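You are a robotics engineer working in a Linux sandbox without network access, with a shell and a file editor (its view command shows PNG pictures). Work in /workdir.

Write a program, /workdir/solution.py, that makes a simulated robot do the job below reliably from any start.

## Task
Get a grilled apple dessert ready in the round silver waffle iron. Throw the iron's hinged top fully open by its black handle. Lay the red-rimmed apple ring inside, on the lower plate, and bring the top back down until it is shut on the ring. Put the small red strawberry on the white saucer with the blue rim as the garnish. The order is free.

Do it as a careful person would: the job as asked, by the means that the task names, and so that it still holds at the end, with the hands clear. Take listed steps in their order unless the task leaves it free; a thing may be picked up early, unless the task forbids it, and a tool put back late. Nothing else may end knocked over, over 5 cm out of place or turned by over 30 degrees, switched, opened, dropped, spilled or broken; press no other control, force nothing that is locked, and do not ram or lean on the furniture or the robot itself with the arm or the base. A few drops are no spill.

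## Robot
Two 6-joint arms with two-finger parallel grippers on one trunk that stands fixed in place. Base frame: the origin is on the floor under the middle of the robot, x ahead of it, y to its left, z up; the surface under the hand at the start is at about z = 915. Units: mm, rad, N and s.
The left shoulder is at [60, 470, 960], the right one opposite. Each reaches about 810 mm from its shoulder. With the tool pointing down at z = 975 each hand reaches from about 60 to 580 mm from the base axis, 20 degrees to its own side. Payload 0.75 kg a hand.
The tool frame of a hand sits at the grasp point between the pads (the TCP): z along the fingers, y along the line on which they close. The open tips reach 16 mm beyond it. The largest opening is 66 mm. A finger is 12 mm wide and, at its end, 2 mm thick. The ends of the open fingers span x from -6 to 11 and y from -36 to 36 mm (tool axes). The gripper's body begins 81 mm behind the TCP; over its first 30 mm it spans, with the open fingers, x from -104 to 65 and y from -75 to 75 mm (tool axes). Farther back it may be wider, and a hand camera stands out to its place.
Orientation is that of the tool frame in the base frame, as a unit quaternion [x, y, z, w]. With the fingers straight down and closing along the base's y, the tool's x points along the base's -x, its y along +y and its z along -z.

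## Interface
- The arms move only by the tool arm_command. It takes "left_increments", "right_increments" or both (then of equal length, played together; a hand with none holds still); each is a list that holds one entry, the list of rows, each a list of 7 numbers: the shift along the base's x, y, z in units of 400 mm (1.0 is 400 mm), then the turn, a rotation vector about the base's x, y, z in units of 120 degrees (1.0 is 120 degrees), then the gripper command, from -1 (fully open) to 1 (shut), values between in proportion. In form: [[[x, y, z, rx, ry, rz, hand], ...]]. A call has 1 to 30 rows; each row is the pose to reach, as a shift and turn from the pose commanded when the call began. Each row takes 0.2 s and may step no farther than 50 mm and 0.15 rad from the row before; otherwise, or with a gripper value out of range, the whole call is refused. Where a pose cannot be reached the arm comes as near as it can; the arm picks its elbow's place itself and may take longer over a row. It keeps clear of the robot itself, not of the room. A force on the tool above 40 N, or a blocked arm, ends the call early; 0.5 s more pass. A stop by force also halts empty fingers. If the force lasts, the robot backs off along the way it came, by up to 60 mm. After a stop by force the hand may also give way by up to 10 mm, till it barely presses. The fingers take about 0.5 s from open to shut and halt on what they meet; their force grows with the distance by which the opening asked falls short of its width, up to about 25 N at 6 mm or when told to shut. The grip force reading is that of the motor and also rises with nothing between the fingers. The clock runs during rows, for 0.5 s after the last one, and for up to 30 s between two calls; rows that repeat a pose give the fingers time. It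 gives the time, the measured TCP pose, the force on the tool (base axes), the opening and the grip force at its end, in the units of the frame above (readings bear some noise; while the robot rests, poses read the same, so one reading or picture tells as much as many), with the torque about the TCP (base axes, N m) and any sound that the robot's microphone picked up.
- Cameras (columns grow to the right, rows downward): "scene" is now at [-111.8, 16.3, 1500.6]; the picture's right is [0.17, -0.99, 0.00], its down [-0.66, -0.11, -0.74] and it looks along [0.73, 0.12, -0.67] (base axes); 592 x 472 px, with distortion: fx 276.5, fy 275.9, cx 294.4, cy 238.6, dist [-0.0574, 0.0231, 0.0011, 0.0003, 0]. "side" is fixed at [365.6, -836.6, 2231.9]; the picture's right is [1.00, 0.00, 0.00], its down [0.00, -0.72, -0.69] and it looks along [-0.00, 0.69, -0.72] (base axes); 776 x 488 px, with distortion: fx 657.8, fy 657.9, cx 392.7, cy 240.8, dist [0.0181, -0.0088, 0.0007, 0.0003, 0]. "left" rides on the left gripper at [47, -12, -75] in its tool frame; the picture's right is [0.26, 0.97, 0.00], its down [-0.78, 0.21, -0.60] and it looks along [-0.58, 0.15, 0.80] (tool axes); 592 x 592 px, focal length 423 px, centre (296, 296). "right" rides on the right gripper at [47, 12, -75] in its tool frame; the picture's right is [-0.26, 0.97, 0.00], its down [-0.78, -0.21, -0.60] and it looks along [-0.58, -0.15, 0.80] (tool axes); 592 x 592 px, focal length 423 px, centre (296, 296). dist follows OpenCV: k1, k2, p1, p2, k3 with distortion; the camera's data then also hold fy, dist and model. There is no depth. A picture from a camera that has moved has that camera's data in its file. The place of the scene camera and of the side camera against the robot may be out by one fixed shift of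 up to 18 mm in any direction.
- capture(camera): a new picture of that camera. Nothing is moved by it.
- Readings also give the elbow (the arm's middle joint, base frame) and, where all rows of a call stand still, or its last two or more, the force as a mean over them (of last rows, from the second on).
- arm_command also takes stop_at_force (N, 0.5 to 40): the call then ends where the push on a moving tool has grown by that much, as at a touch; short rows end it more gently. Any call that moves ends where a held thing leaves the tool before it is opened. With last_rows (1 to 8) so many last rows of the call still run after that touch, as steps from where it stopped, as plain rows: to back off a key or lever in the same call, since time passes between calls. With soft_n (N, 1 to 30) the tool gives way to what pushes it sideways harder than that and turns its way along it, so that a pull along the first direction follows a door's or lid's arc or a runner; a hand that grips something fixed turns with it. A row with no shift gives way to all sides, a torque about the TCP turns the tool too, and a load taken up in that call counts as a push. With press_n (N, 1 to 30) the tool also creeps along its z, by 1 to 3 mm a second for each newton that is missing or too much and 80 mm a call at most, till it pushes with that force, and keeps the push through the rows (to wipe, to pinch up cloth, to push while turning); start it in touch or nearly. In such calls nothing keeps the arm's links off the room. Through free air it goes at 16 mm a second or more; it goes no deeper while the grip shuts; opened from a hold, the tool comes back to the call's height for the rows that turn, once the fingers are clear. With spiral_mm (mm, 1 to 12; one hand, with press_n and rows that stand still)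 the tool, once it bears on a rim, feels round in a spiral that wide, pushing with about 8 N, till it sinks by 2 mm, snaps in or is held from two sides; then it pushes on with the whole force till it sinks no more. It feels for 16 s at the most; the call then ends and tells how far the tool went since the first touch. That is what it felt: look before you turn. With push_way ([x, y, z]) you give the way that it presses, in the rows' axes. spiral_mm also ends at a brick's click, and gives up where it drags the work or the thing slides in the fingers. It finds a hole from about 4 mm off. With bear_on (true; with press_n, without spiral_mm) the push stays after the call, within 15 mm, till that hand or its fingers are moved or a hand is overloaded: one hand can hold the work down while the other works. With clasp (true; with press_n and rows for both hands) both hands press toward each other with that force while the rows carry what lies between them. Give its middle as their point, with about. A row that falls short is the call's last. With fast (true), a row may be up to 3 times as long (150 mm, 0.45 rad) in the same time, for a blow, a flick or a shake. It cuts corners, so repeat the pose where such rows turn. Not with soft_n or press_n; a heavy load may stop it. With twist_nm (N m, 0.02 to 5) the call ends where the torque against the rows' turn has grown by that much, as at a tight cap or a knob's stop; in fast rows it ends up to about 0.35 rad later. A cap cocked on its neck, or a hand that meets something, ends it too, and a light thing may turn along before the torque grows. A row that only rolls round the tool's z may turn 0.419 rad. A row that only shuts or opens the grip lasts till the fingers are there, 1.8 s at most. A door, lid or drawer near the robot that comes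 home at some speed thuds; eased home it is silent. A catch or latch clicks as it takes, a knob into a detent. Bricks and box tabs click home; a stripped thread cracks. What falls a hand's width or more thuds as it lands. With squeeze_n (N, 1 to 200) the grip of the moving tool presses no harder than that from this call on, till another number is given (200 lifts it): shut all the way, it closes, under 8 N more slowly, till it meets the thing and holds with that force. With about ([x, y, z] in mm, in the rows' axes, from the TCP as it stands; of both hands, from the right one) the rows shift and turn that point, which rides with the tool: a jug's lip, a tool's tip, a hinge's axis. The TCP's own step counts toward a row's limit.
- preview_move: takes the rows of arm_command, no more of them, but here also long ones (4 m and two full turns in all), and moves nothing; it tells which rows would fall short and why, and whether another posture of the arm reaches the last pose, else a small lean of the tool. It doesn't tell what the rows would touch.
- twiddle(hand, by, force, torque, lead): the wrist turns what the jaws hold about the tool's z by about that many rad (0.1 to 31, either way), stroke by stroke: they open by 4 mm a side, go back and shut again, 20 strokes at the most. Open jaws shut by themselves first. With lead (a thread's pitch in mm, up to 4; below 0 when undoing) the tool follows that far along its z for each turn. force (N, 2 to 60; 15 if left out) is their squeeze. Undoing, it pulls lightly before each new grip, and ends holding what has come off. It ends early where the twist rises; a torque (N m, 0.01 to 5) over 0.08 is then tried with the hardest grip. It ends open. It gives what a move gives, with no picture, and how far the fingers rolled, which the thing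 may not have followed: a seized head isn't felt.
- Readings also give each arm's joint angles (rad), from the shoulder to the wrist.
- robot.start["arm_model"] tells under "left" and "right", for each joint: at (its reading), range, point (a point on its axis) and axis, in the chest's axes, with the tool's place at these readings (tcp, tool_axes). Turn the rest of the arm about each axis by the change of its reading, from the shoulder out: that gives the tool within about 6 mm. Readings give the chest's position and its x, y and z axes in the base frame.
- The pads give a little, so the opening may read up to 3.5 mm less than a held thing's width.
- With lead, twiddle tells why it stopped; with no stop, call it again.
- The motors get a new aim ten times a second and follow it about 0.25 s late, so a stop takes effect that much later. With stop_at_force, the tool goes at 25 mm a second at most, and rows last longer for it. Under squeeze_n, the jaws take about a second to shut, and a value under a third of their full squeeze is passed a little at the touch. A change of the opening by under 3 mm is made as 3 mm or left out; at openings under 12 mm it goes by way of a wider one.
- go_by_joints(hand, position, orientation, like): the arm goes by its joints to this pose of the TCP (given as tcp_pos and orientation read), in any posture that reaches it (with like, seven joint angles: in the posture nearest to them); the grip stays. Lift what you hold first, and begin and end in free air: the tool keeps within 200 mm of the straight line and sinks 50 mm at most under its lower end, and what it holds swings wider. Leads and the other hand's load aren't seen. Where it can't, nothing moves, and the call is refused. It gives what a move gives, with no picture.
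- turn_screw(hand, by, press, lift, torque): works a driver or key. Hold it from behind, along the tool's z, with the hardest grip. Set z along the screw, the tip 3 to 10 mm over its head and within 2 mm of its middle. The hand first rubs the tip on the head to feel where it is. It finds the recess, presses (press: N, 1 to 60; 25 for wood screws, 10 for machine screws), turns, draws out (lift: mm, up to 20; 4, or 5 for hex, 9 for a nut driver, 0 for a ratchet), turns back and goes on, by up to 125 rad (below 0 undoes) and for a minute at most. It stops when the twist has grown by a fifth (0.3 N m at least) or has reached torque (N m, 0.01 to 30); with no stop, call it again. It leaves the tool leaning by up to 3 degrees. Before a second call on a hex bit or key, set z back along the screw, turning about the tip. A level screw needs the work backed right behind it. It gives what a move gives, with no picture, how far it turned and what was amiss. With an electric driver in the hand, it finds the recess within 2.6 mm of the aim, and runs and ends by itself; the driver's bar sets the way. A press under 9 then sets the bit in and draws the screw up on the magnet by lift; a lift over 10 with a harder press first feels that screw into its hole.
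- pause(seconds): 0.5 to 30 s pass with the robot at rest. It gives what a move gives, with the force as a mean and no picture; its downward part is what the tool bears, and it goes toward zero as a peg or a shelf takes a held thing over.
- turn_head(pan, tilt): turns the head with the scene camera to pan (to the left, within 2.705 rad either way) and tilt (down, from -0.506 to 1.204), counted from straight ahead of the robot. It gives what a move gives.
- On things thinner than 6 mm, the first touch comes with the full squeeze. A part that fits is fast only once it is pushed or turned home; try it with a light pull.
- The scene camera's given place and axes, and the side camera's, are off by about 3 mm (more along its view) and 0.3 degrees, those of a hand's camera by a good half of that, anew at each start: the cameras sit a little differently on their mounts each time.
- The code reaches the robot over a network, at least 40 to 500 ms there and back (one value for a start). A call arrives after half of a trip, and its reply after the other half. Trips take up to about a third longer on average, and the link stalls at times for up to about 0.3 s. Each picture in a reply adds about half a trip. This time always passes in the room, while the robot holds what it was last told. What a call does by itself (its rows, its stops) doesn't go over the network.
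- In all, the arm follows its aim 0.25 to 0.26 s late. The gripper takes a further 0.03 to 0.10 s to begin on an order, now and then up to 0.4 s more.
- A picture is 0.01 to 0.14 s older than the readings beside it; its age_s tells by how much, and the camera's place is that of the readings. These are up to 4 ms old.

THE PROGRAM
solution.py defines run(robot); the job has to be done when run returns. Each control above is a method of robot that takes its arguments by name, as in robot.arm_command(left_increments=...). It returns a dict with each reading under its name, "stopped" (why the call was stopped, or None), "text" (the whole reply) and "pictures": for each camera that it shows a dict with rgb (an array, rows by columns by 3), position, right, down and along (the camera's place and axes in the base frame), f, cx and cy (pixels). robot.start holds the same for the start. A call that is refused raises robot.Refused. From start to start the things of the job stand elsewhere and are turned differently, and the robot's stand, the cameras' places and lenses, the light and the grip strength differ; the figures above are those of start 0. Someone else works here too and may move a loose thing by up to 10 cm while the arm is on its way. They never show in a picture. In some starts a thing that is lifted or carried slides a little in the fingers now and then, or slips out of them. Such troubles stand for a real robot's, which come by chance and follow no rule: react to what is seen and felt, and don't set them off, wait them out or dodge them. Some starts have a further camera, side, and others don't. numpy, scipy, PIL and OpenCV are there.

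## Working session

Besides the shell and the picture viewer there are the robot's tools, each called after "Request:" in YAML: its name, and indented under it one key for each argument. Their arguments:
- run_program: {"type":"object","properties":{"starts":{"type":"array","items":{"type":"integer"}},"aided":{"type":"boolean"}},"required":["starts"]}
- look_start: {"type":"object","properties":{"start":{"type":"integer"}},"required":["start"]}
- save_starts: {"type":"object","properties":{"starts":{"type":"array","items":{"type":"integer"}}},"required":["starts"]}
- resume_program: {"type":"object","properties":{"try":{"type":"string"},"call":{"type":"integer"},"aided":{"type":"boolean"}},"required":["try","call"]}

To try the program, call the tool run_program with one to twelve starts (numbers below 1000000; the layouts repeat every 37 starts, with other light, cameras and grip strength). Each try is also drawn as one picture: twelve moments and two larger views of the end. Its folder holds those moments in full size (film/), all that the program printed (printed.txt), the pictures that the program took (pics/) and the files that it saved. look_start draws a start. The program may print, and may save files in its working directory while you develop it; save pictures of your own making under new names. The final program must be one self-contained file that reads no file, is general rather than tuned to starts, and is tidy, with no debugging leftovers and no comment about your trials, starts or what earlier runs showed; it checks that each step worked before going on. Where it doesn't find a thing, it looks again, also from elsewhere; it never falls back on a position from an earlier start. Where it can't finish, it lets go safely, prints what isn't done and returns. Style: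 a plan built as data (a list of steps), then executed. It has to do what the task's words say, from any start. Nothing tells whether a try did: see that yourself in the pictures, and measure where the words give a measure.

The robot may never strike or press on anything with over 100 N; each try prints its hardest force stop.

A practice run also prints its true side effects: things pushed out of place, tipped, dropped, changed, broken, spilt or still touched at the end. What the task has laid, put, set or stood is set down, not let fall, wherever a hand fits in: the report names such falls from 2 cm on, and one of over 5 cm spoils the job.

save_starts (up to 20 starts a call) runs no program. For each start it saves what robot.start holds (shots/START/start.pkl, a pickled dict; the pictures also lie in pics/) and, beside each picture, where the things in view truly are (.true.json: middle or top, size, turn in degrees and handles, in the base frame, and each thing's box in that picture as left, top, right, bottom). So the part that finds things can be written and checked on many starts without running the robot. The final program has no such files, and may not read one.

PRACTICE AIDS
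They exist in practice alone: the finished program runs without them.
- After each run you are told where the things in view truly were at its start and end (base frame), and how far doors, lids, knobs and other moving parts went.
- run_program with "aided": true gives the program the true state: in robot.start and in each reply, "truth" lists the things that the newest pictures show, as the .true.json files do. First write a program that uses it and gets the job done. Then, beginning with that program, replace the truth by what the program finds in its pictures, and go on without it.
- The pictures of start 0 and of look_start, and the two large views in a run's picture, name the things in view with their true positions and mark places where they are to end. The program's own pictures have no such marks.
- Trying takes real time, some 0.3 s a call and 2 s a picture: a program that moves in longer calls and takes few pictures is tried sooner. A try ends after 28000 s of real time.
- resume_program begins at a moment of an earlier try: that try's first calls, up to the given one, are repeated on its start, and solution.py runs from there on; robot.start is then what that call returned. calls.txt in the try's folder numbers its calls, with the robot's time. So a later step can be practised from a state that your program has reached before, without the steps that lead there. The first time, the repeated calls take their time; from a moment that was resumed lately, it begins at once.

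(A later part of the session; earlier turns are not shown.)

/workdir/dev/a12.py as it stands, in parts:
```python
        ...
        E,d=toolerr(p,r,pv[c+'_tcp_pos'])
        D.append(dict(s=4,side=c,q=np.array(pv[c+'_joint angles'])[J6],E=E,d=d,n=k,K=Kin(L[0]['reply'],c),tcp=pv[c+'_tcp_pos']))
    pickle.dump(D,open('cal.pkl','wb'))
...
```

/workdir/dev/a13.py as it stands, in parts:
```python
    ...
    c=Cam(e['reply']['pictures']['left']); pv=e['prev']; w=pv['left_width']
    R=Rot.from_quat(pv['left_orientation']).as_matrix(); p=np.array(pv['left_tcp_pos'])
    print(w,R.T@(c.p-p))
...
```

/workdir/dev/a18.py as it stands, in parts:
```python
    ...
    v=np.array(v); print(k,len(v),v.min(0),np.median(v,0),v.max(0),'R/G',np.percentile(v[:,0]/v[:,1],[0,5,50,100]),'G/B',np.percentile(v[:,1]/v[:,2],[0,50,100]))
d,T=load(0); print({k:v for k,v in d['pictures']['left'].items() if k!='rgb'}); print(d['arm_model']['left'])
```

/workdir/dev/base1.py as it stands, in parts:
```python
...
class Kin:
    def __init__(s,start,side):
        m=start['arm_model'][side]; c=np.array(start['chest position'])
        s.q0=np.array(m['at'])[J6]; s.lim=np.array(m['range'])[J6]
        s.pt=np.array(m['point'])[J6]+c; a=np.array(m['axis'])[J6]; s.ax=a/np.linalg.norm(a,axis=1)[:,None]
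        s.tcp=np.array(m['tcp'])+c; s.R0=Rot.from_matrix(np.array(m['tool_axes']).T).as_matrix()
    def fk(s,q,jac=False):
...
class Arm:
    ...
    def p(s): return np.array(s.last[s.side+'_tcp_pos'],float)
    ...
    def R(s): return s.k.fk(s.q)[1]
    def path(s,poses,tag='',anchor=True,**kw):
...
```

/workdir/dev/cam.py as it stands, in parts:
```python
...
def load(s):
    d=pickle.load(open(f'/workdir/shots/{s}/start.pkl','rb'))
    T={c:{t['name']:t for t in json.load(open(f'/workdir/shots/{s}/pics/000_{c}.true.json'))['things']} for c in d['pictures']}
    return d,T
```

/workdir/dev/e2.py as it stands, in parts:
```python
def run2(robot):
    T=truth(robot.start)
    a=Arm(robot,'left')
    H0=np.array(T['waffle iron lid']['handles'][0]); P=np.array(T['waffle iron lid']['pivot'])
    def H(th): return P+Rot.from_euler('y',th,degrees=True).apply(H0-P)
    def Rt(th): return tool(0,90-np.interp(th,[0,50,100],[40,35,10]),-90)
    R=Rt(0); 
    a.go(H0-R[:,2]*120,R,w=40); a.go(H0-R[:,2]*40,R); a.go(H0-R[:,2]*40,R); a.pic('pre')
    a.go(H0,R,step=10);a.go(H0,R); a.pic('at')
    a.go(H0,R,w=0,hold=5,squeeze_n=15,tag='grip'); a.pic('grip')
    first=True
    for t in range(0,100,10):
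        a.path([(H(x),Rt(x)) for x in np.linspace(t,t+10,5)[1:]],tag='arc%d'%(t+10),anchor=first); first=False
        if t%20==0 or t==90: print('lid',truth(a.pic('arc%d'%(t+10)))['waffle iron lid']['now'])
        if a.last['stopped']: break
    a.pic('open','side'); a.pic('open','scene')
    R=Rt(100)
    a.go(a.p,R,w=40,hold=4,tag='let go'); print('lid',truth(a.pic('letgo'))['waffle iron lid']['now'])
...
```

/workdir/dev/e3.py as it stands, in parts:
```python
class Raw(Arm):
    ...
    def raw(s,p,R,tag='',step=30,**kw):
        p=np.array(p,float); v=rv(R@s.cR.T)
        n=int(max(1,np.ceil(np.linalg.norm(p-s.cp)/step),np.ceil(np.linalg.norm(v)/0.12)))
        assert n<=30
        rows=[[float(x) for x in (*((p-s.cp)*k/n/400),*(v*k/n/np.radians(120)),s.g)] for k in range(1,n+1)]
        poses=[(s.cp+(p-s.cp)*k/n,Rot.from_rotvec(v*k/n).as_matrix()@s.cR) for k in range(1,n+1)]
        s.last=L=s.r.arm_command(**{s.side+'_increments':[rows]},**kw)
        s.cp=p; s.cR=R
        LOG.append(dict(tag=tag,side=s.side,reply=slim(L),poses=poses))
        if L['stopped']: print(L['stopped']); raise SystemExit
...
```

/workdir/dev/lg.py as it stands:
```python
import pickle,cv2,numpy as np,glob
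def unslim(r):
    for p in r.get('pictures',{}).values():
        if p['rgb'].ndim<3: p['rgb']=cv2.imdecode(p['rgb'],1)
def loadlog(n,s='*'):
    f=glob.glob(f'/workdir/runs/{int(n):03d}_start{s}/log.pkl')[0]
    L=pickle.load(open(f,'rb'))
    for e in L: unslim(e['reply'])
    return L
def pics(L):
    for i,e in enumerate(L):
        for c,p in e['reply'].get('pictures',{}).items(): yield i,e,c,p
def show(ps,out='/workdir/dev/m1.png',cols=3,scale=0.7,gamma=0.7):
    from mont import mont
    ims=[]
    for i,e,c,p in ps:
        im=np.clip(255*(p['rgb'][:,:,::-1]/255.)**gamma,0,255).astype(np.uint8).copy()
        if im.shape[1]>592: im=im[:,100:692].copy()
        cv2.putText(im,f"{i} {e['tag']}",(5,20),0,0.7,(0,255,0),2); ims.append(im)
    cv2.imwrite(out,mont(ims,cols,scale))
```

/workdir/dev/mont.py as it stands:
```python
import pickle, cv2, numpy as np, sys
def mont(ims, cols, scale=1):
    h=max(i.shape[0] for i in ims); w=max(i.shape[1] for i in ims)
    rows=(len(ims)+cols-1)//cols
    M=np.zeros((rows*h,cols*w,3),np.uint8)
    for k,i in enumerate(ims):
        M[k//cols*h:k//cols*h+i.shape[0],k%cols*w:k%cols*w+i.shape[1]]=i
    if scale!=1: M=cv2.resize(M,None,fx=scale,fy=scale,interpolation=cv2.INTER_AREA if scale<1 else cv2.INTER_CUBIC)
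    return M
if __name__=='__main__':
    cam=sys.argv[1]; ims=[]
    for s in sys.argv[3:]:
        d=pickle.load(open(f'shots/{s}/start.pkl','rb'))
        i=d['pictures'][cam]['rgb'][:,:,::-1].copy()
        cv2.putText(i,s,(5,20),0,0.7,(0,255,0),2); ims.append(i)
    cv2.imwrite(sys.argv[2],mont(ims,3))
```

```bash
mkdir -p /workdir/src; cd /workdir/src; cat > p1_core.py <<'E'
"""Grilled apple dessert: strawberry on the saucer, apple ring shut into the waffle iron.

The arms' readings are some degrees and millimetres out, so every hand picture is matched against
the counter's grain in the scene picture, and a filter learns the arms' errors from that. All
places below are in the frame that this gives. Lengths are in mm, named angles in degrees.
"""
import copy
from collections import namedtuple

import cv2
import numpy as np
from scipy.spatial.transform import Rotation

COUNTER = 915.0
UP = np.array([0.0, 0.0, 1.0])

# The gripper, in tool axes; the y of a finger's points is counted from its pad.
FULLY_OPEN = 66.0
TIP = 16.0
TIP_HALF_WIDTH = 5.7
PAD_MIDDLE = np.array([2.7, 0.0, 0.0])
FINGER_EDGES = np.array([[11.5, 11.5, -2], [8.4, 0.35, 16], [-3.0, 0.3, 16], [-8.5, 1.0, -16]])
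FINGER_HULL = np.array([[9, 0, 16], [-4, 0, 16], [-4, 2, 16], [9, 2, 16], [13, 14, -2], [15, 0, -45],
                        [-15, 0, -45], [24, 45, -45], [-24, 45, -45], [-60, 0, -75], [-60, 70, -75]])
KNUCKLE_HULL = np.array([[16, 0, -25], [20, 60, -25], [-16, 0, -25], [-24, 60, -25],
                         [-60, 0, -75], [-60, 70, -75]])

# The arm: farther than REACH from the shoulder, the wrist's friction reads as a collision.
WRIST_TO_TCP = 200.0
ARM_LINK = 303.0
REACH = 562.0


class Setback(Exception):
    """An attempt went wrong; the step may be tried again."""


# ---------------------------------------------------------------------------------------- geometry

def turn(axis, degrees):
    return Rotation.from_euler(axis, degrees, degrees=True).as_matrix()


def matrix(rotation_vector):
    return Rotation.from_rotvec(rotation_vector).as_matrix()


def vector(rotation):
    return Rotation.from_matrix(rotation).as_rotvec()


def attitude(heading, tilt):
    """Fingers down, tilted forward along the heading, closing across it."""
    return turn("z", heading) @ turn("y", -tilt) @ np.diag([-1.0, 1.0, -1.0])


def apart(a, b):
    """Distance in plan."""
    return float(np.hypot(a[0] - b[0], a[1] - b[1]))


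def lattice(*axes):
    return np.stack(np.meshgrid(*axes, indexing="ij"), -1).reshape(-1, len(axes))


def eased(count):
    """Shares of a way, one for each row, that start and end gently."""
    return 0.5 - 0.5 * np.cos(np.pi * np.arange(1, count + 1) / count)


def summit(score, guess, spans, steps, rounds=3):
    """The parameters that score best, by grid searches that narrow in; and their score."""
    guess, spans, steps = (np.array(a, float) for a in (guess, spans, steps))
    for _ in range(rounds):
        counts = np.round(spans / steps).astype(int)
        tried = guess + lattice(*[np.arange(-n, n + 1) * s for n, s in zip(counts, steps)])
        scores = np.concatenate([score(part) for part in np.array_split(tried, 1 + len(tried) // 2000)])
        guess = tried[scores.argmax()]
        spans, steps = np.minimum(spans, steps * 4 / 3), steps / 3
    return guess, scores.max()


class Chain:
    """Kinematics of one arm."""

    JOINTS = [0, 1, 3, 4, 5, 6]

    def __init__(self, start, side):
        model, chest = start["arm_model"][side], np.array(start["chest position"])
        self.rest, self.ranges, points, axes = (
            np.array(model[key], float)[self.JOINTS] for key in ("at", "range", "point", "axis"))
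        self.points = points + chest
        self.axes = axes / np.linalg.norm(axes, axis=1, keepdims=True)
        self.tcp = np.array(model["tcp"]) + chest
        self.tool = Rotation.from_matrix(np.array(model["tool_axes"]).T).as_matrix()
        self.shoulder = self.points[1]

    def forward(self, joints):
        """The tool's position and axes, and the Jacobian."""
        rotation, shift, axes, points = np.eye(3), np.zeros(3), [], []
        for own, axis, point in zip(matrix(self.axes * (joints - self.rest)[:, None]), self.axes, self.points):
            axes.append(rotation @ axis)
            points.append(rotation @ point + shift)
            shift = shift + rotation @ (point - own @ point)
            rotation = rotation @ own
        position = rotation @ self.tcp + shift
        jacobian = np.vstack([np.cross(axes, position - np.array(points)).T, np.transpose(axes)])
        return position, rotation @ self.tool, jacobian

    def inverse(self, position, axes, joints):
        """The joint angles for a pose, in the posture of the given ones."""
        weights = np.array([1, 1, 1, 200, 200, 200.0])
        for _ in range(60):
            at, at_axes, jacobian = self.forward(joints)
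            miss = weights * np.r_[position - at, vector(axes @ at_axes.T)]
            if np.linalg.norm(miss) < 0.01:
                break
            jacobian = jacobian * weights[:, None]
            step = np.linalg.solve(jacobian.T @ jacobian + 4 * np.eye(6), jacobian.T @ miss)
            joints = np.clip(joints + step * min(1, 0.4 / abs(step).max()), *self.ranges.T)
        if np.linalg.norm(miss) > 2:
            raise Setback("a pose is out of the arm's reach")
        return joints


# ---------------------------------------------------------------------------------------- pictures

class View:
    """A picture with the place of its camera."""

    def __init__(self, picture):
        self.rgb = picture["rgb"].astype(np.float32)
        self.position = np.array(picture["position"], float)
        self.axes = Rotation.from_matrix(
            np.transpose([picture[key] for key in ("right", "down", "along")])).as_matrix()
        self.lens = np.array([[picture["f"], 0, picture["cx"]],
                              [0, picture.get("fy", picture["f"]), picture["cy"]], [0, 0, 1.0]])
        self.distortion = np.array(picture.get("dist", np.zeros(5)), float)
        self.shade = cv2.GaussianBlur(np.log(self.rgb.mean(2) + 10), (0, 0), 0.7)
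        self.clear = np.ones(self.shade.shape, bool)

    def placed(self, position, axes):
        view = copy.copy(self)
        view.position, view.axes = position, axes
        return view

    def project(self, points):
        """Pixels of points; far outside the picture for those beside or behind the camera."""
        seen = (np.asarray(points, float) - self.position) @ self.axes
        depth = np.maximum(seen[..., 2], 1e-3)
        x, y = seen[..., 0] / depth, seen[..., 1] / depth
        if self.distortion.any():
            k1, k2, p1, p2, k3 = self.distortion
            r2 = np.minimum(x * x + y * y, 3.0)
            gain = 1 + r2 * (k1 + r2 * (k2 + r2 * k3))
            x, y = (x * gain + 2 * p1 * x * y + p2 * (r2 + 2 * x * x),
                    y * gain + 2 * p2 * x * y + p1 * (r2 + 2 * y * y))
        return np.clip(np.stack([x, y], -1) * self.lens.diagonal()[:2] + self.lens[:2, 2], -2e4, 2e4)

    def rays(self, pixels):
        flat = cv2.undistortPoints(np.asarray(pixels, float).reshape(-1, 1, 2), self.lens, self.distortion)
        return np.c_[flat.reshape(-1, 2), np.ones(len(flat))] @ self.axes.T

    def on_level(self, pixels, z):
        """Where the pixels' rays meet the level z; far away for those that don't."""
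        rays = self.rays(pixels)
        return self.position + rays * ((z - self.position[2]) / np.minimum(rays[:, 2], -1e-3))[:, None]

    def sample(self, image, points):
        """An image's values at points (rows x columns x 3), and which of them are in sight."""
        pixels = self.project(points).astype(np.float32)
        seen = cv2.remap(self.clear.astype(np.float32), pixels, None, cv2.INTER_LINEAR) > 0.99
        return cv2.remap(image, pixels, None, cv2.INTER_LINEAR), seen

    def contrast(self, bright, dark):
        """For pairs of points across an edge: from -1 to 1, how much brighter the first ones are."""
        (a, seen_a), (b, seen_b) = self.sample(self.shade, bright), self.sample(self.shade, dark)
        return (a - b) / (abs(a - b) + 0.25) * (seen_a & seen_b)


def both_fingers(points, opening):
    return [(points + [0, opening / 2, 0]) * [1, side, 1] for side in (1, -1)]


def mount_shift(view, opening):
    """How far a hand camera (placed in tool axes) sits from its given place, by the fingers' edges."""
    detail = view.shade - cv2.GaussianBlur(view.shade, (0, 0), 2.5)
    across, down = cv2.Sobel(detail, -1, 1, 0), cv2.Sobel(detail, -1, 0, 1)

    def score(shifts):
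        total = 0
        for corners in both_fingers(FINGER_EDGES, opening):
            for first, second, count in zip(corners, corners[1:], (48, 16, 48)):
                edge = np.linspace(first, second, count + 2)[1:-1]
                pixels = view.project(edge - (shifts @ view.axes.T)[:, None]).astype(np.float32)
                along = np.diff(view.project([first, second]), axis=0)[0]
                slope = (across * along[1] - down * along[0]) / np.linalg.norm(along)
                steep = cv2.remap(slope.astype(np.float32), pixels, None, cv2.INTER_LINEAR)
                total = total + np.sqrt(abs(steep.reshape(len(shifts), -1, 4).mean(2))).sum(1)
        return total * np.exp(-0.002 * (shifts ** 2).sum(1))

    return view.axes @ summit(score, np.zeros(3), [5, 5, 5], [0.33, 0.33, 0.5], rounds=2)[0]


class Survey:
    """Learns the errors of the scene camera and of both arms from the counter's grain.

    The state holds the scene camera's turn and shift and, for each arm, its joints' offsets, its
    base's shift and a small further shift and turn of the tool that changes from place to place.
    """

    CELL = 1.5
    ARM = {"left": slice(6, 21), "right": slice(21, 36)}
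    DRIFT = np.r_[np.full(3, 1.0), np.full(3, np.radians(0.17))]
    SPREAD = np.r_[np.full(3, np.radians(0.3)), np.full(3, 9.0),
                   np.tile(np.r_[np.radians([1.5, 0.8, 0.8, 3.5, 2.2, 3.5]), np.full(3, 4.0), DRIFT], 2)]

    def __init__(self):
        self.state = np.zeros(36)
        self.covariance = np.diag(self.SPREAD ** 2)
        self.reference = None
        self.matched_at = {}

    def errors(self, side):
        return self.state[self.ARM[side]]

    def corrected(self, scene, state=None):
        state = self.state if state is None else state
        return scene.placed(scene.position + state[3:6], matrix(state[:3]) @ scene.axes)

    def grain(self, view, cells):
        """The counter's grain at the cells, evened out in contrast, and where it is in sight."""
        blur = 0.3 * self.CELL * view.lens[0, 0] / (view.position[2] - COUNTER)
        shade, seen = view.sample(cv2.GaussianBlur(view.shade, (0, 0), blur), cells)
        bright = cv2.dilate(cv2.GaussianBlur(view.rgb.max(2), (0, 0), 2), np.ones((5, 5), np.uint8))
        seen &= view.sample(bright, cells)[0] < 140
        seen &= np.linalg.norm(cells - view.position, axis=-1) < 3.3 * (view.position[2] - COUNTER)
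        weight = seen.astype(np.float32)

        def smooth(image, mm):
            sigma = mm / self.CELL
            return cv2.GaussianBlur(image * weight, (0, 0), sigma) / (cv2.GaussianBlur(weight, (0, 0), sigma) + 1e-4)

        band = smooth(shade, 1.8) - smooth(shade, 8)
        return band / np.sqrt(smooth(band * band, 16) + 1e-4) * weight, seen

    def matches(self, view, patch, search):
        """Pixels of the hand picture and of the scene picture that show the same spots."""
        scene = self.corrected(self.reference)
        corner = np.r_[view.position[:2] + 180 * view.axes[:2, 2] - 270, COUNTER]
        steps = np.arange(0, 540, self.CELL)
        cells = corner + lattice(steps, steps, [0]).reshape(len(steps), len(steps), 3)
        (near, seen), (far, _) = self.grain(view, cells), self.grain(scene, cells)
        half, slack = int(patch / self.CELL), int(search / self.CELL) + 1
        pairs = []
        for i, j in lattice(*[np.arange(half, len(steps) - half, int(0.6 * half))] * 2):
            box = np.s_[i - half:i + half + 1, j - half:j + half + 1]
            if seen[box].mean() < 0.7:
                continue
            top, left = max(0, i - half - slack), max(0, j - half - slack)
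            window, power = far[top:i + half + slack + 1, left:j + half + slack + 1], (near[box] ** 2).sum()
            energy = cv2.matchTemplate(window ** 2, seen[box].astype(np.float32), cv2.TM_CCORR)
            fit = cv2.matchTemplate(window, near[box], cv2.TM_CCORR) / np.sqrt(power * np.maximum(energy, power / 2))
            a, b = np.unravel_index(fit.argmax(), fit.shape)
            if fit[a, b] > 0.5 and 0 < a < fit.shape[0] - 1 and 0 < b < fit.shape[1] - 1:
                finer = [0.5 * (u - w) / (u - 2 * v + w - 1e-9) for u, v, w in (fit[a - 1:a + 2, b], fit[a, b - 1:b + 2])]
                pairs.append([[i, j, 0], [top + half + a + finer[0], left + half + b + finer[1], 0]])
        if len(pairs) < 8:
            return None
        pairs = corner + self.CELL * np.array(pairs)
        _, agree = cv2.estimateAffine2D(*(pairs[:, k, :2].astype(np.float32) for k in (0, 1)),
                                        ransacReprojThreshold=1.5 + search / 12)
        pairs = pairs[agree.ravel() > 0]
        return (view.project(pairs[:, 0]), scene.project(pairs[:, 1])) if len(pairs) >= 8 else None

    def fit(self, side, place, pixels, prior):
        """Moves the state so that matched pixels meet on the counter; gives its covariance and the gaps."""
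        def gaps(state):
            near = place(state[self.ARM[side]]).on_level(pixels[0], COUNTER)
            return (near - self.corrected(self.reference, state).on_level(pixels[1], COUNTER))[:, :2]

        known, noise = np.linalg.inv(self.covariance), max(0.5, 0.1 * np.sqrt(len(pixels[0])))
        for tolerance in (100, 3, 1, 1):
            gap = gaps(self.state)
            slopes = np.stack([(gaps(self.state + nudge) - gap).ravel() / nudge.sum()
                               for nudge in np.diag(1e-3 * self.SPREAD)], 1)
            weights = np.repeat(1 / (1 + (gap ** 2).sum(1) / tolerance ** 2), 2) / noise ** 2
            information = known + slopes.T @ (weights[:, None] * slopes)
            self.state = self.state - np.linalg.solve(
                information, slopes.T @ (weights * gap.ravel()) + known @ (self.state - prior))
        return np.linalg.inv(information), np.linalg.norm(gaps(self.state), axis=1)

    def learn(self, side, place):
        """Takes in a hand picture; place(errors) gives its view for the arm's errors."""
        where = place(self.errors(side)).position
        kept = np.exp(-np.linalg.norm(where - self.matched_at.get(side, where)) / 200)
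        drift = np.arange(36)[self.ARM[side]][9:]
        fade = np.ones(36)
        fade[drift] = kept
        before = self.state, self.covariance
        prior = self.state * fade
        self.covariance = self.covariance * np.outer(fade, fade)
        self.covariance[drift, drift] += (1.05 - kept ** 2) * self.DRIFT ** 2
        self.state = prior
        stages = [(30, 14), (25, 4)] if side in self.matched_at else [(35, 65), (30, 12), (25, 4)]
        for patch, search in stages:
            pixels = self.matches(place(self.errors(side)), patch, search)
            if pixels is None:
                break
            covariance, gaps = self.fit(side, place, pixels, prior)
        if pixels is None or len(gaps) < (12 if side in self.matched_at else 30) or np.median(gaps) > 0.9:
            self.state, self.covariance = before
            return False
        self.covariance, self.matched_at[side] = covariance, where
        return True


# -------------------------------------------------------------------------------------------- arms

class Hand:
    """One arm, steered by the true pose of the point between its pads."""

    def __init__(self, robot, side, survey):
        self.robot, self.side, self.survey = robot, side, survey
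        self.chain = Chain(robot.start, side)
        self.take(robot.start)
        self.aim = self.chain.forward(self.joints)[:2]
        self.opening = FULLY_OPEN
        self.lag_errors = np.zeros((2, 6))
        self.planned = None
        view = View(robot.start["pictures"][side])
        position, axes = self.aim
        self.given_mount = axes.T @ (view.position - position), axes.T @ view.axes
        self.mount = self.given_mount[0] + mount_shift(view.placed(*self.given_mount), self.width)

    def take(self, reply):
        """Notes a reply's readings; the position is read more finely than the joints."""
        joints = np.array(reply[self.side + "_joint angles"])[Chain.JOINTS]
        position, _, jacobian = self.chain.forward(joints)
        levers, miss = jacobian[:3], reply[self.side + "_tcp_pos"] - position
        self.joints = joints + levers.T @ np.linalg.solve(levers @ levers.T + 1e4 * np.eye(3), miss)
        self.width = reply[self.side + "_width"]

    def tool_pose(self, joints, errors):
        position, axes, _ = self.chain.forward(joints + errors[:6])
        return position + errors[6:9] + errors[9:12], matrix(errors[12:]) @ axes

    @property
    def pose(self):
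        position, axes = self.tool_pose(self.joints, self.survey.errors(self.side))
        return position + axes @ PAD_MIDDLE, axes

    def joints_for(self, position, axes, near):
        errors = self.survey.errors(self.side)
        tcp = position - axes @ PAD_MIDDLE - errors[6:9] - errors[9:12]
        return self.chain.inverse(tcp, matrix(-errors[12:]) @ axes, near + errors[:6]) - errors[:6]

    def heading(self, point):
        offset = point - self.chain.shoulder
        return np.degrees(np.arctan2(offset[1], offset[0]))

    def wrist(self, position, axes):
        """From the shoulder to the wrist, for a pose."""
        return position - WRIST_TO_TCP * axes[..., 2] - self.chain.shoulder - self.survey.errors(self.side)[6:9]

    def within_reach(self, position, axes):
        """The position, drawn in toward the shoulder where the arm would be stretched."""
        wrist = self.wrist(position, axes)
        excess = 1 - np.sqrt(REACH ** 2 - wrist[2] ** 2) / np.hypot(*wrist[:2])
        return position - max(0, excess) * wrist * [1, 1, 0]

    def lag_band(self, joints):
        """How far each joint's order has to lead it for it to move down, and up: sag and friction."""
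        levers = -self.chain.forward(joints)[2][2] / 500
        sag = np.array([0, -8 + 20.7 * levers[1], 10, 0, -7 + 11 * levers[4], 0]) / 1000
        friction = np.array([3.3, 7 + 12 * abs(levers[1]), 10.5, 2.3, 5.5, 3.8]) / 1000
        return np.array([-sag - friction, -sag + friction]) + self.lag_errors

    def send(self, aims, **options):
        """Plays commanded poses, with steps put in between where two are too far apart."""
        dense = []
        for (start, start_axes), (end, end_axes) in zip([self.aim] + aims, aims):
            spin = vector(end_axes @ start_axes.T)
            count = int(max(np.linalg.norm(end - start) / 48, np.linalg.norm(spin) / 0.14)) + 1
            dense += [(start + (end - start) * k / count, matrix(spin * k / count) @ start_axes)
                      for k in range(1, count + 1)]
        for first in range(0, len(dense), 30):
            part = dense[first:first + 30]
            rows = [[*((position - self.aim[0]) / 400).tolist(),
                     *(vector(axes @ self.aim[1].T) / np.radians(120)).tolist(),
                     1 - 2 * self.opening / FULLY_OPEN] for position, axes in part]
            reply = self.robot.arm_command(**{self.side + "_increments": [rows]}, **options)
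            self.take(reply)
            self.aim = part[-1]
            if reply["stopped"]:
                self.aim, self.planned = self.chain.forward(self.joints)[:2], None
                raise Setback(f"the {self.side} arm was stopped: {reply['stopped']}")

    def follow(self, poses, loaded=False):
        """Goes through poses, leading each joint by its lag. Under load, a lag is left to stand."""
        joints = self.planned if loaded and self.planned is not None else self.joints
        low, high = self.lag_band(joints)
        lead = np.clip((self.chain.inverse(*self.aim, joints) - joints - low) / (high - low), 0, 1)
        mark, driven, aims = joints, np.zeros(6, bool), []
        for pose in poses:
            joints = self.joints_for(*pose, joints)
            moved = abs(joints - mark) > 0.0007
            lead, mark, driven = np.where(moved, joints > mark, lead), np.where(moved, joints, mark), driven | moved
            low, high = self.lag_band(joints)
            aims.append(self.chain.forward(joints + low + lead * (high - low))[:2])
        self.send(aims)
        self.planned = joints if loaded else None
        if not loaded:
            edge = lead[driven].astype(int), np.flatnonzero(driven)
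            self.lag_errors[edge] = np.clip(self.lag_errors[edge] + (joints - self.joints)[driven], -0.012, 0.012)

    def move(self, position, axes, pace=30.0, within=None):
        """Goes straight to a pose, at a mean pace in mm a row; corrects itself till it is within so many mm."""
        for _ in range(4):
            start, start_axes = self.pose
            spin = vector(axes @ start_axes.T)
            count = int(max(np.linalg.norm(position - start) / pace, np.linalg.norm(spin) / 0.08)) + 2
            self.follow([(start + (position - start) * k, matrix(spin * k) @ start_axes) for k in eased(count)])
            if within is None or np.linalg.norm(self.pose[0] - position) <= within:
                return
        if np.linalg.norm(self.pose[0] - position) > within + 4:
            raise Setback(f"the {self.side} hand doesn't get to its place")

    def fingers(self, opening, squeeze=None):
        """Sets the opening, with the arm at rest; gives the opening reached."""
        if squeeze is not None or opening != self.opening:
            self.opening = opening
            self.send([self.aim] * (3 if squeeze is None else 8), **({"squeeze_n": squeeze} if squeeze else {}))
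        return self.width

    def look(self):
        """A hand picture, with the camera's true place and the fingers marked as hiding the rest."""
        view = View(self.robot.capture(camera=self.side)["pictures"][self.side])
        axes = view.axes @ self.given_mount[1].T
        self.joints = self.chain.inverse(view.position - axes @ self.given_mount[0], axes, self.joints)
        hidden = np.zeros(view.shade.shape, np.uint8)
        for hull in both_fingers(FINGER_HULL, self.width) + both_fingers(KNUCKLE_HULL, self.width):
            pixels = view.placed(self.mount, self.given_mount[1]).project(hull)
            cv2.fillConvexPoly(hidden, cv2.convexHull(pixels.astype(np.int32)), 1)
        view.clear = cv2.dilate(hidden, np.ones((9, 9), np.uint8)) == 0

        def place(errors):
            position, tool_axes = self.tool_pose(self.joints, errors)
            return view.placed(position + tool_axes @ self.mount, tool_axes @ self.given_mount[1])

        self.survey.learn(self.side, place)
        return place(self.survey.errors(self.side))
E
cd /workdir/dev; cat > t1.py <<'E'
import sys,time; sys.path.insert(0,'/workdir/src')
from p1_core import *
from lg import *
from mont import mont
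np.set_printoptions(precision=2,suppress=True,linewidth=200)
class Fake:
    def capture(s,camera): return s.r
ims=[]
for n,st,idx in ((3,0,(2,8,51)),(4,0,(4,9,25,29)),(6,4,(159,))):
    L=loadlog(n,st); R=Fake(); R.start=L[0]['reply']; S=Survey(); S.reference=View(R.start['pictures']['scene'])
    for i in idx:
        e=L[i]; t=time.time(); h=Hand(R,e['side'],S); t1=time.time(); h.take(e['prev']); R.r=e['reply']; v=h.look()
        print(n,i,h.mount-h.given_mount[0],t1-t,time.time()-t1,np.degrees(S.errors(e['side'])[:6]),S.errors(e['side'])[6:12])
        im=np.clip(255*(v.rgb[:,:,::-1]/255.)**0.6,0,255).astype(np.uint8).copy()
        cv2.drawContours(im,cv2.findContours((~v.clear).astype(np.uint8),cv2.RETR_LIST,cv2.CHAIN_APPROX_NONE)[0],-1,(0,255,0),2); ims.append(im)
cv2.imwrite('m1.png',mont(ims,4,0.6))
E
python3 t1.py
```

```text
3 2 [-0.66  0.18 -0.92] 0.45296669006347656 0.940152645111084 [-0.3   0.21  0.09 -0.03  0.4  -2.43] [ 0.85  0.53 -0.1   0.06  0.03 -0.01]
3 8 [-0.66  0.18 -0.92] 0.4354588985443115 0.3509342670440674 [-0.46  0.16  0.3  -0.11  0.14 -2.55] [ 1.18  0.62  2.31 -0.24  0.02  0.35]
3 51 [-0.66  0.18 -0.92] 0.5367860794067383 0.12269020080566406 [-0.46  0.16  0.3  -0.11  0.14 -2.55] [ 1.18  0.62  2.31 -0.24  0.02  0.35]
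4 4 [-0.66  0.18 -0.92] 0.5367240905761719 0.8174638748168945 [ 0.24  0.23  0.03 -0.79  0.02 -1.36] [ 1.22  0.42 -0.72  0.08  0.03 -0.05]
4 9 [-0.66  0.18 -0.92] 0.51666259765625 0.15640640258789062 [ 0.24  0.23  0.03 -0.79  0.02 -1.36] [ 1.22  0.42 -0.72  0.08  0.03 -0.05]
4 25 [-0.66  0.18 -0.92] 0.5172989368438721 0.15227365493774414 [ 0.24  0.23  0.03 -0.79  0.02 -1.36] [ 1.22  0.42 -0.72  0.08  0.03 -0.05]
4 29 [-0.66  0.18 -0.92] 0.5496904850006104 0.13717007637023926 [ 0.24  0.23  0.03 -0.79  0.02 -1.36] [ 1.22  0.42 -0.72  0.08  0.03 -0.05]
6 159 [ 0.79  2.94 -0.74] 0.39614009857177734 0.789771556854248 [-0.26  0.09 -0.04  0.7  -1.21  1.96] [ 0.13  0.34 -0.59  0.01  0.02 -0.04]
```

View /workdir/dev/m1.png

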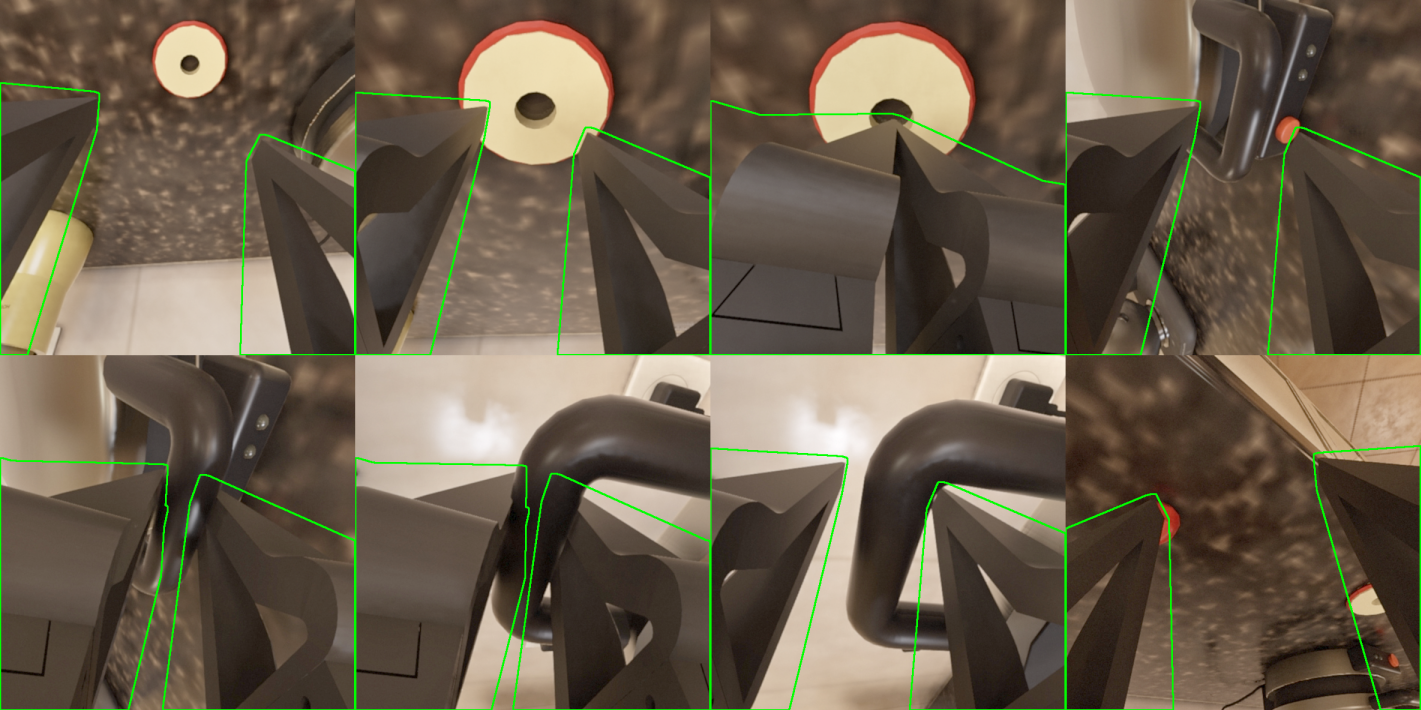

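```bash
cd /workdir/src; python3 - <<'E'
s=open('p1_core.py').read()
a=s.index("FINGER_HULL = "); b=s.index("# The arm: farther")
s=s[:a]+"""FINGER_HULL = np.array([[8.4, 0, 16], [-3, 0, 16], [12, 12, -2], [13, 60, -22], [14, 1, -45],
                        [-14, 1, -45], [-24, 60, -45]])

"""+s[b:]
s=s.replace("both_fingers(FINGER_HULL, self.width) + both_fingers(KNUCKLE_HULL, self.width)","both_fingers(FINGER_HULL, self.width)")
open('p1_core.py','w').write(s)
E
cat > p2_find.py <<'E'


# ----------------------------------------------------------------------------------------- finding

RING_RADIUS, RING_FACE, RING_HOLE, RING_HEIGHT = 35.0, 33.5, 9.3, 8.0
SAUCER_RADIUS, SAUCER_HEIGHT, SAUCER_WELL = 69.5, 24.0, 7.0
BERRY_MIDDLE, BERRY_WAIST = 13.0, 9.5

# The iron, from the middle of its plate: x toward the hinge, z from the floor.
HINGE = np.array([109.0, 0.0, 992.0])
BAR = np.array([-146.0, 0.0, 997.0])
BUTTON = np.array([-134.0, 22.0, 940.0])
LID_MIDDLE, LID_RADIUS = np.array([2.0, 0.0, 1005.0]), 101.0
PLATE, PLATE_RIM = 978.0, 992.0
WIDE_OPEN = 100.0

Spot = namedtuple("Spot", "place area slimness")


def circle(radius, degrees):
    angles = np.radians(degrees)
    return radius * np.c_[np.cos(angles), np.sin(angles), np.zeros(len(angles))]


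def on_counter(point):
    return 230 < point[0] < 720 and abs(point[1]) < 800


def redness(view):
    red, green, blue = cv2.split(cv2.GaussianBlur(view.rgb, (0, 0), 0.6))
    return ((red > 90) & (red > 2.05 * np.maximum(green, blue))).astype(np.uint8)


def red_spots(view, z):
    """The red patches that are wholly in sight, taken to be at the level z; areas are in square mm."""
    count, labels = cv2.connectedComponents(redness(view))
    border = cv2.erode(view.clear.astype(np.uint8), np.ones((3, 3), np.uint8), borderValue=0) == 0
    spots = []
    for label in set(range(1, count)) - set(np.unique(labels[border])):
        outline = cv2.findContours((labels == label).astype(np.uint8), cv2.RETR_EXTERNAL, cv2.CHAIN_APPROX_NONE)[0]
        filled = cv2.drawContours(np.zeros(labels.shape, np.uint8), outline, -1, 1, cv2.FILLED)
        pixels = np.argwhere(filled)[:, ::-1]
        if len(pixels) < 6:
            continue
        place = view.on_level(pixels.mean(0), z)[0]
        rays = view.rays(pixels)
        spread = np.linalg.eigvalsh(np.cov((rays / np.linalg.norm(rays, axis=1, keepdims=True)).T))
        angle = (np.linalg.norm(rays, axis=1) ** -3).sum() / (view.lens[0, 0] * view.lens[1, 1])
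        spots.append(Spot(place, angle * ((place - view.position) ** 2).sum(), np.sqrt(spread[2] / (spread[1] + 1e-9))))
    return [spot for spot in spots if on_counter(spot.place)]


def pale_discs(view, z, radius, hollow=False):
    """Middles of pale discs (or of holes in pale things) at the level z, with the share of their edge seen."""
    pale = cv2.GaussianBlur(view.rgb[..., 1:].max(2), (0, 0), 0.6) > 120
    inside = cv2.erode(view.clear.astype(np.uint8), np.ones((5, 5), np.uint8), borderValue=0) > 0
    outlines, family = cv2.findContours((pale & view.clear).astype(np.uint8), cv2.RETR_CCOMP, cv2.CHAIN_APPROX_NONE)
    discs, chance = [], np.random.default_rng(0)
    for outline, (*_, parent) in zip(outlines, family[0] if outlines else []):
        pixels = outline[:, 0][inside[outline[:, 0, 1], outline[:, 0, 0]]]
        if len(pixels) < 25 or (parent >= 0) != hollow:
            continue
        edge = view.on_level(pixels[::1 + len(pixels) // 400], z)[:, :2]
        a, b = edge[chance.integers(len(edge), size=(2, 300))]
        chord = np.linalg.norm(b - a, axis=1, keepdims=True) + 1e-6
        rise = np.sqrt(np.maximum(radius ** 2 - chord ** 2 / 4, 0))
        middles = (a + b) / 2 + rise * (b - a)[:, ::-1] * [1, -1] / chord
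        slack = 0.06 * radius + np.linalg.norm(np.r_[np.median(edge, 0), z] - view.position) / view.lens[0, 0]
        misses = np.linalg.norm(edge - middles[:, None], axis=2) - radius
        middle = middles[(abs(misses) < slack).sum(1).argmax()]
        for _ in range(5):
            spokes = edge - middle
            lengths = np.linalg.norm(spokes, axis=1)
            on = abs(lengths - radius) < slack
            middle = middle + np.linalg.lstsq(spokes[on] / lengths[on, None], lengths[on] - radius, rcond=None)[0]
        share = len(set(np.degrees(np.arctan2(*spokes[on].T)) // 15)) / 24
        middle = np.r_[middle, z]
        face, seen = view.sample(pale.astype(np.float32), middle + circle(0.75 * radius, np.arange(0, 360, 10))[None])
        if on_counter(middle) and on.mean() > 0.5 and seen.any() and (face[seen].mean() > 0.8) != hollow:
            discs.append((share, middle))
    return sorted(discs, key=lambda disc: -disc[0])


def find_saucer(view):
    """The middle of the saucer, on the counter."""
    for share, middle in pale_discs(view, COUNTER + SAUCER_HEIGHT, SAUCER_RADIUS):
        band = middle + np.stack([circle(r, np.arange(0, 360, 10)) for r in np.arange(56, 69.0)]) - [0, 0, 2]
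        colours, seen = view.sample(view.rgb, band)
        blueness = np.where(seen, colours[..., 2] / (colours[..., 0] + 1), 0).max(0)[seen.any(0)]
        if share >= 0.4 and np.median(blueness) > 0.8:
            return middle - SAUCER_HEIGHT * UP
    return None


def find_ring(view, floor=COUNTER):
    """The middle of the ring's underside, if it lies at that level."""
    for share, middle in pale_discs(view, floor + RING_HEIGHT, RING_FACE):
        skin = middle + np.stack([circle(r, np.arange(0, 360, 10)) for r in np.arange(32, 40.0)]) - [0, 0, 3]
        colours, seen = view.sample(view.rgb, skin)
        red = (seen & (colours[..., 0] > 1.7 * colours[..., 1]) & (colours[..., 0] > 80)).any(0)
        if share >= 0.5 and red.sum() >= 5:
            return middle - RING_HEIGHT * UP
    return None


def find_berry(view, floor=COUNTER):
    """The middle of the strawberry's foot, if it stands at that level."""
    spots = [spot for spot in red_spots(view, floor + BERRY_MIDDLE) if 450 < spot.area < 1150 and spot.slimness < 1.6]
    return min(spots, key=lambda spot: abs(spot.area - 750)).place - BERRY_MIDDLE * UP if spots else None


def iron_points(poses, points, lid_angles=0.0):
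    """Points of the iron for poses (x, y, heading); with lid angles, points that ride on the lid."""
    poses, points = np.atleast_2d(poses), np.atleast_2d(points) - HINGE
    swing, heading = np.radians(np.reshape(lid_angles, (-1, 1))), np.radians(poses[:, 2:3])
    x = HINGE[0] + points[:, 0] * np.cos(swing) + points[:, 2] * np.sin(swing)
    z = HINGE[2] - points[:, 0] * np.sin(swing) + points[:, 2] * np.cos(swing)
    return np.stack(np.broadcast_arrays(poses[:, 0:1] + x * np.cos(heading) - points[:, 1] * np.sin(heading),
                                        poses[:, 1:2] + x * np.sin(heading) + points[:, 1] * np.cos(heading), z), -1)


def find_shut_iron(view):
    """The pose (x, y, heading) of the iron, from its orange button and the edge of its shut lid."""
    best, best_score = None, 0.35
    for spot in red_spots(view, BUTTON[2]):
        if not 60 < spot.area < 420:
            continue
        pixel = np.linalg.norm(spot.place - view.position) / view.lens[0, 0]
        inner, outer = (LID_MIDDLE + circle(LID_RADIUS + side * (1 + pixel), np.arange(-120, 121, 4)) for side in (-1, 1))

        def poses(tried):
            headings = tried * [0, 0, 1]
            return headings + (spot.place - iron_points(headings, BUTTON)[:, 0] + tried) * [1, 1, 0]

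        def score(tried):
            edge = view.contrast(iron_points(poses(tried), inner), iron_points(poses(tried), outer)).mean(1)
            return edge - 0.01 * (tried[:, :2] ** 2).sum(1) / (1 + pixel) ** 2

        found, found_score = summit(score, np.zeros(3), [6, 6, 50], [1.5, 1.5, 1])
        if found_score > best_score:
            best, best_score = poses(found[None])[0], found_score
    find_shut_iron.score = best_score
    return best
E
cd /workdir/dev; cat > ld.py <<'E'
import sys,time
for f in ('p1_core','p2_find'): exec(open(f'/workdir/src/{f}.py').read())
np.set_printoptions(precision=1,suppress=True,linewidth=200)
E
cat > t2.py <<'E'
exec(open('ld.py').read())
from cam import load
for s in range(40):
    d,T=load(s); A={}
    for c in T: A.update(T[c])
    v=View(d['pictures']['scene']); t=time.time()
    o=[]
    for f,n in ((find_ring,'apple ring'),(find_berry,'hulled strawberry'),(find_saucer,'china saucer'),(find_shut_iron,'waffle iron')):
        r=f(v); o.append(None if r is None else (r-[*A[n]['centre'][:2],0])[:2 if n!='waffle iron' else 3])
    print(s,*o,round(find_shut_iron.score,2),[(int(p.area),round(p.slimness,1)) for p in red_spots(v,930)],round(time.time()-t,1))
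E
python3 t2.py | sed 's/np.float64//g'
```

```text
0 [16.2 10.9] [14.9  8.8] [14.4  8.2] [17.7 13.5  0.8] 0.67 [(4820, (1.6)), (189, (1.3)), (110, (6.9)), (846, (1.1))] 0.5
1 [9.2 0.3] [10.6 -2.8] [ 9.2 -5.2] [15.5  5.2  0.1] 0.67 [(4657, (1.7)), (207, (1.2)), (843, (1.1))] 0.3
2 [7.  9.5] [3.  7.7] [3.2 9.3] [ 8.4 14.7 -0.9] 0.67 [(3019, (1.2)), (402, (2.2)), (168, (1.3)), (773, (1.1))] 0.4
3 [ 223.1 -442.2] [-8.9 -1.1] [-6.3 -1.2] [-5.9  5.  -1.6] 0.52 [(186, (1.1)), (4509, (1.6)), (66, (195.4)), (929, (1.1))] 0.7
4 [7.5 5.9] [4.8 4.4] [3.  5.9] [ 8.1  6.3 -0.7] 0.65 [(4623, (1.7)), (270, (1.2)), (921, (1.0)), (60, (8.4))] 0.4
5 [12.1 -2.2] [11.1 -4.5] None [13.2 -0.4 -0.3] 0.7 [(4711, (1.6)), (769, (1.1)), (211, (1.0)), (91, (7.1))] 0.8
6 [21.7  0. ] [21.8 -3.1] [18.2 -1.9] [24.8  2.1 -0.8] 0.7 [(4676, (1.6)), (920, (1.1)), (181, (1.2))] 0.3
 ** On entry to DLASCL parameter number  4 had an illegal value
 ** On entry to DLASCL parameter number  4 had an illegal value
 ** On entry to DLASCL parameter number  4 had an illegal value
 ** On entry to DLASCL parameter number  4 had an illegal value
 ** On entry to DLASCL parameter number  5 had an illegal value
 ** On entry to DLASCL parameter number  4 had an illegal value<string>:75: RuntimeWarning: invalid value encountered in divide
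Traceback (most recent call last):
  File "/workdir/dev/t2.py", line 9, in <module>
    r=f(v); o.append(None if r is None else (r-[*A[n]['centre'][:2],0])[:2 if n!='waffle iron' else 3])
  File "<string>", line 97, in find_ring
  File "<string>", line 75, in pale_discs
numpy.linalg.LinAlgError: SVD did not converge in Linear Least Squares
```

```bash
cd /workdir/src; sed -i 's/lengths = np.linalg.norm(spokes, axis=1)$/lengths = np.linalg.norm(spokes, axis=1) + 1e-6/' p2_find.py; cd ../dev; cat > t3.py <<'E'
exec(open('ld.py').read())
from cam import load
from mont import mont
ims=[]
for s in range(40):
    d,T=load(s); A={}
    for c in T: A.update(T[c])
    v=View(d['pictures']['scene']); o=[]
    for share,middle in pale_discs(v,939,SAUCER_RADIUS):
        band = middle + np.stack([circle(r, np.arange(0, 360, 10)) for r in np.arange(50, 69.0)]) - [0, 0, 2]
        colours, seen = v.sample(v.rgb, band)
        b = (colours[..., 2] / (colours[..., 0] + 1)).max(0)
        o+=['S',round(share,2),int(apart(middle,A['china saucer']['centre'])),round(float(np.median(b)),2),round(float(np.median(colours[0,:,2]/colours[0,:,0])),2)]
    for share,middle in pale_discs(v,923,RING_FACE):
        skin = middle + np.stack([circle(r, np.arange(0, 360, 10)) for r in np.arange(32, 40.0)]) - [0, 0, 3]
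        colours, seen = v.sample(v.rgb, skin)
        red = (seen & (colours[..., 0] > 1.7 * colours[..., 1]) & (colours[..., 0] > 80)).any(0)
        h=v.sample(v.shade,middle+circle(4,np.arange(0,360,30))[None])[0].min()-np.median(v.sample(v.shade,middle+circle(22,np.arange(0,360,30))[None])[0])
        o+=['R',round(share,2),int(apart(middle,A['apple ring']['centre'])),int(red.sum()),round(float(h),2)]
    print(s,*o)
E
python3 t3.py
```

```text
0 S 1.0 16 0.81 0.75 R 1.0 19 20 -1.28 R 1.0 609 23 -0.05
1 S 1.0 10 0.8 0.74 R 1.0 9 19 -2.32
2 S 1.0 9 0.83 0.8 R 1.0 11 19 -1.37
3 S 1.0 6 0.87 0.82 R 1.0 495 21 -0.02 R 1.0 4 18 -1.09
4 S 1.0 6 0.89 0.88 R 1.0 9 17 -1.37
5 S 0.96 9 0.76 0.72 R 1.0 12 20 -1.98
6 S 1.0 18 0.87 0.79 R 1.0 21 20 -2.05
7 S 1.0 17 0.94 0.86 R 1.0 20 17 -1.75
8 S 1.0 14 0.84 0.79 R 1.0 18 18 -1.31
9 S 0.71 10 0.76 0.73 R 1.0 7 16 -1.65
10 S 1.0 5 0.98 0.9 R 1.0 8 20 -2.0 R 0.88 501 17 -0.05
11 S 1.0 13 0.89 0.85 R 1.0 14 20 -2.03
12 S 1.0 7 0.77 0.72 R 1.0 10 18 -1.41
13 S 1.0 7 0.82 0.76 R 1.0 8 21 -2.06
14 S 1.0 4 0.84 0.76 R 1.0 8 22 -2.26
15 S 1.0 15 0.85 0.82 R 1.0 15 22 -2.06 R 0.83 646 19 -0.03
16 S 1.0 6 0.83 0.81 R 1.0 4 22 -1.75 R 0.83 771 17 -0.02
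17 S 1.0 17 0.89 0.8 R 1.0 12 22 -2.37 R 0.88 681 22 -0.08
18 S 1.0 2 0.84 0.81 R 1.0 4 18 -1.47
19 S 1.0 10 0.81 0.78 R 1.0 7 19 -1.36
20 S 1.0 6 0.83 0.76 R 1.0 5 22 -2.11
21 S 1.0 9 0.77 0.75 R 1.0 8 19 -1.22
22 S 1.0 14 0.92 0.89 R 1.0 20 20 -1.42
23 S 1.0 10 0.83 0.77 R 1.0 12 20 -1.91
24 S 1.0 0 0.78 0.7 R 1.0 7 19 -1.54
25 S 1.0 8 0.79 0.74 R 1.0 7 19 -1.69
26 S 1.0 8 0.85 0.81 R 1.0 8 19 -1.5
27 S 1.0 6 0.9 0.83 R 1.0 7 21 -2.47
28 S 1.0 2 0.84 0.8 R 1.0 2 21 -1.99
29 S 1.0 12 0.87 0.81 R 1.0 17 23 -2.37
30 S 1.0 8 0.88 0.85 R 1.0 7 18 -1.81
31 S 1.0 17 0.81 0.79 R 1.0 14 16 -0.76
32 S 1.0 7 0.94 0.84 R 1.0 13 23 -2.54 R 0.79 765 19 -0.08
33 S 1.0 4 0.84 0.79 R 1.0 7 22 -2.19
34 S 1.0 23 0.79 0.74 R 1.0 25 19 -1.65
35 S 1.0 10 0.84 0.77 R 1.0 14 19 -1.62
36 S 1.0 7 0.82 0.79 R 1.0 9 22 -1.93
37 S 1.0 7 0.9 0.83 R 1.0 13 20 -1.15 R 0.83 606 21 -0.05
38 S 1.0 4 0.89 0.83 R 1.0 6 21 -2.38
39 S 1.0 12 0.84 0.79 R 1.0 14 18 -1.49
```

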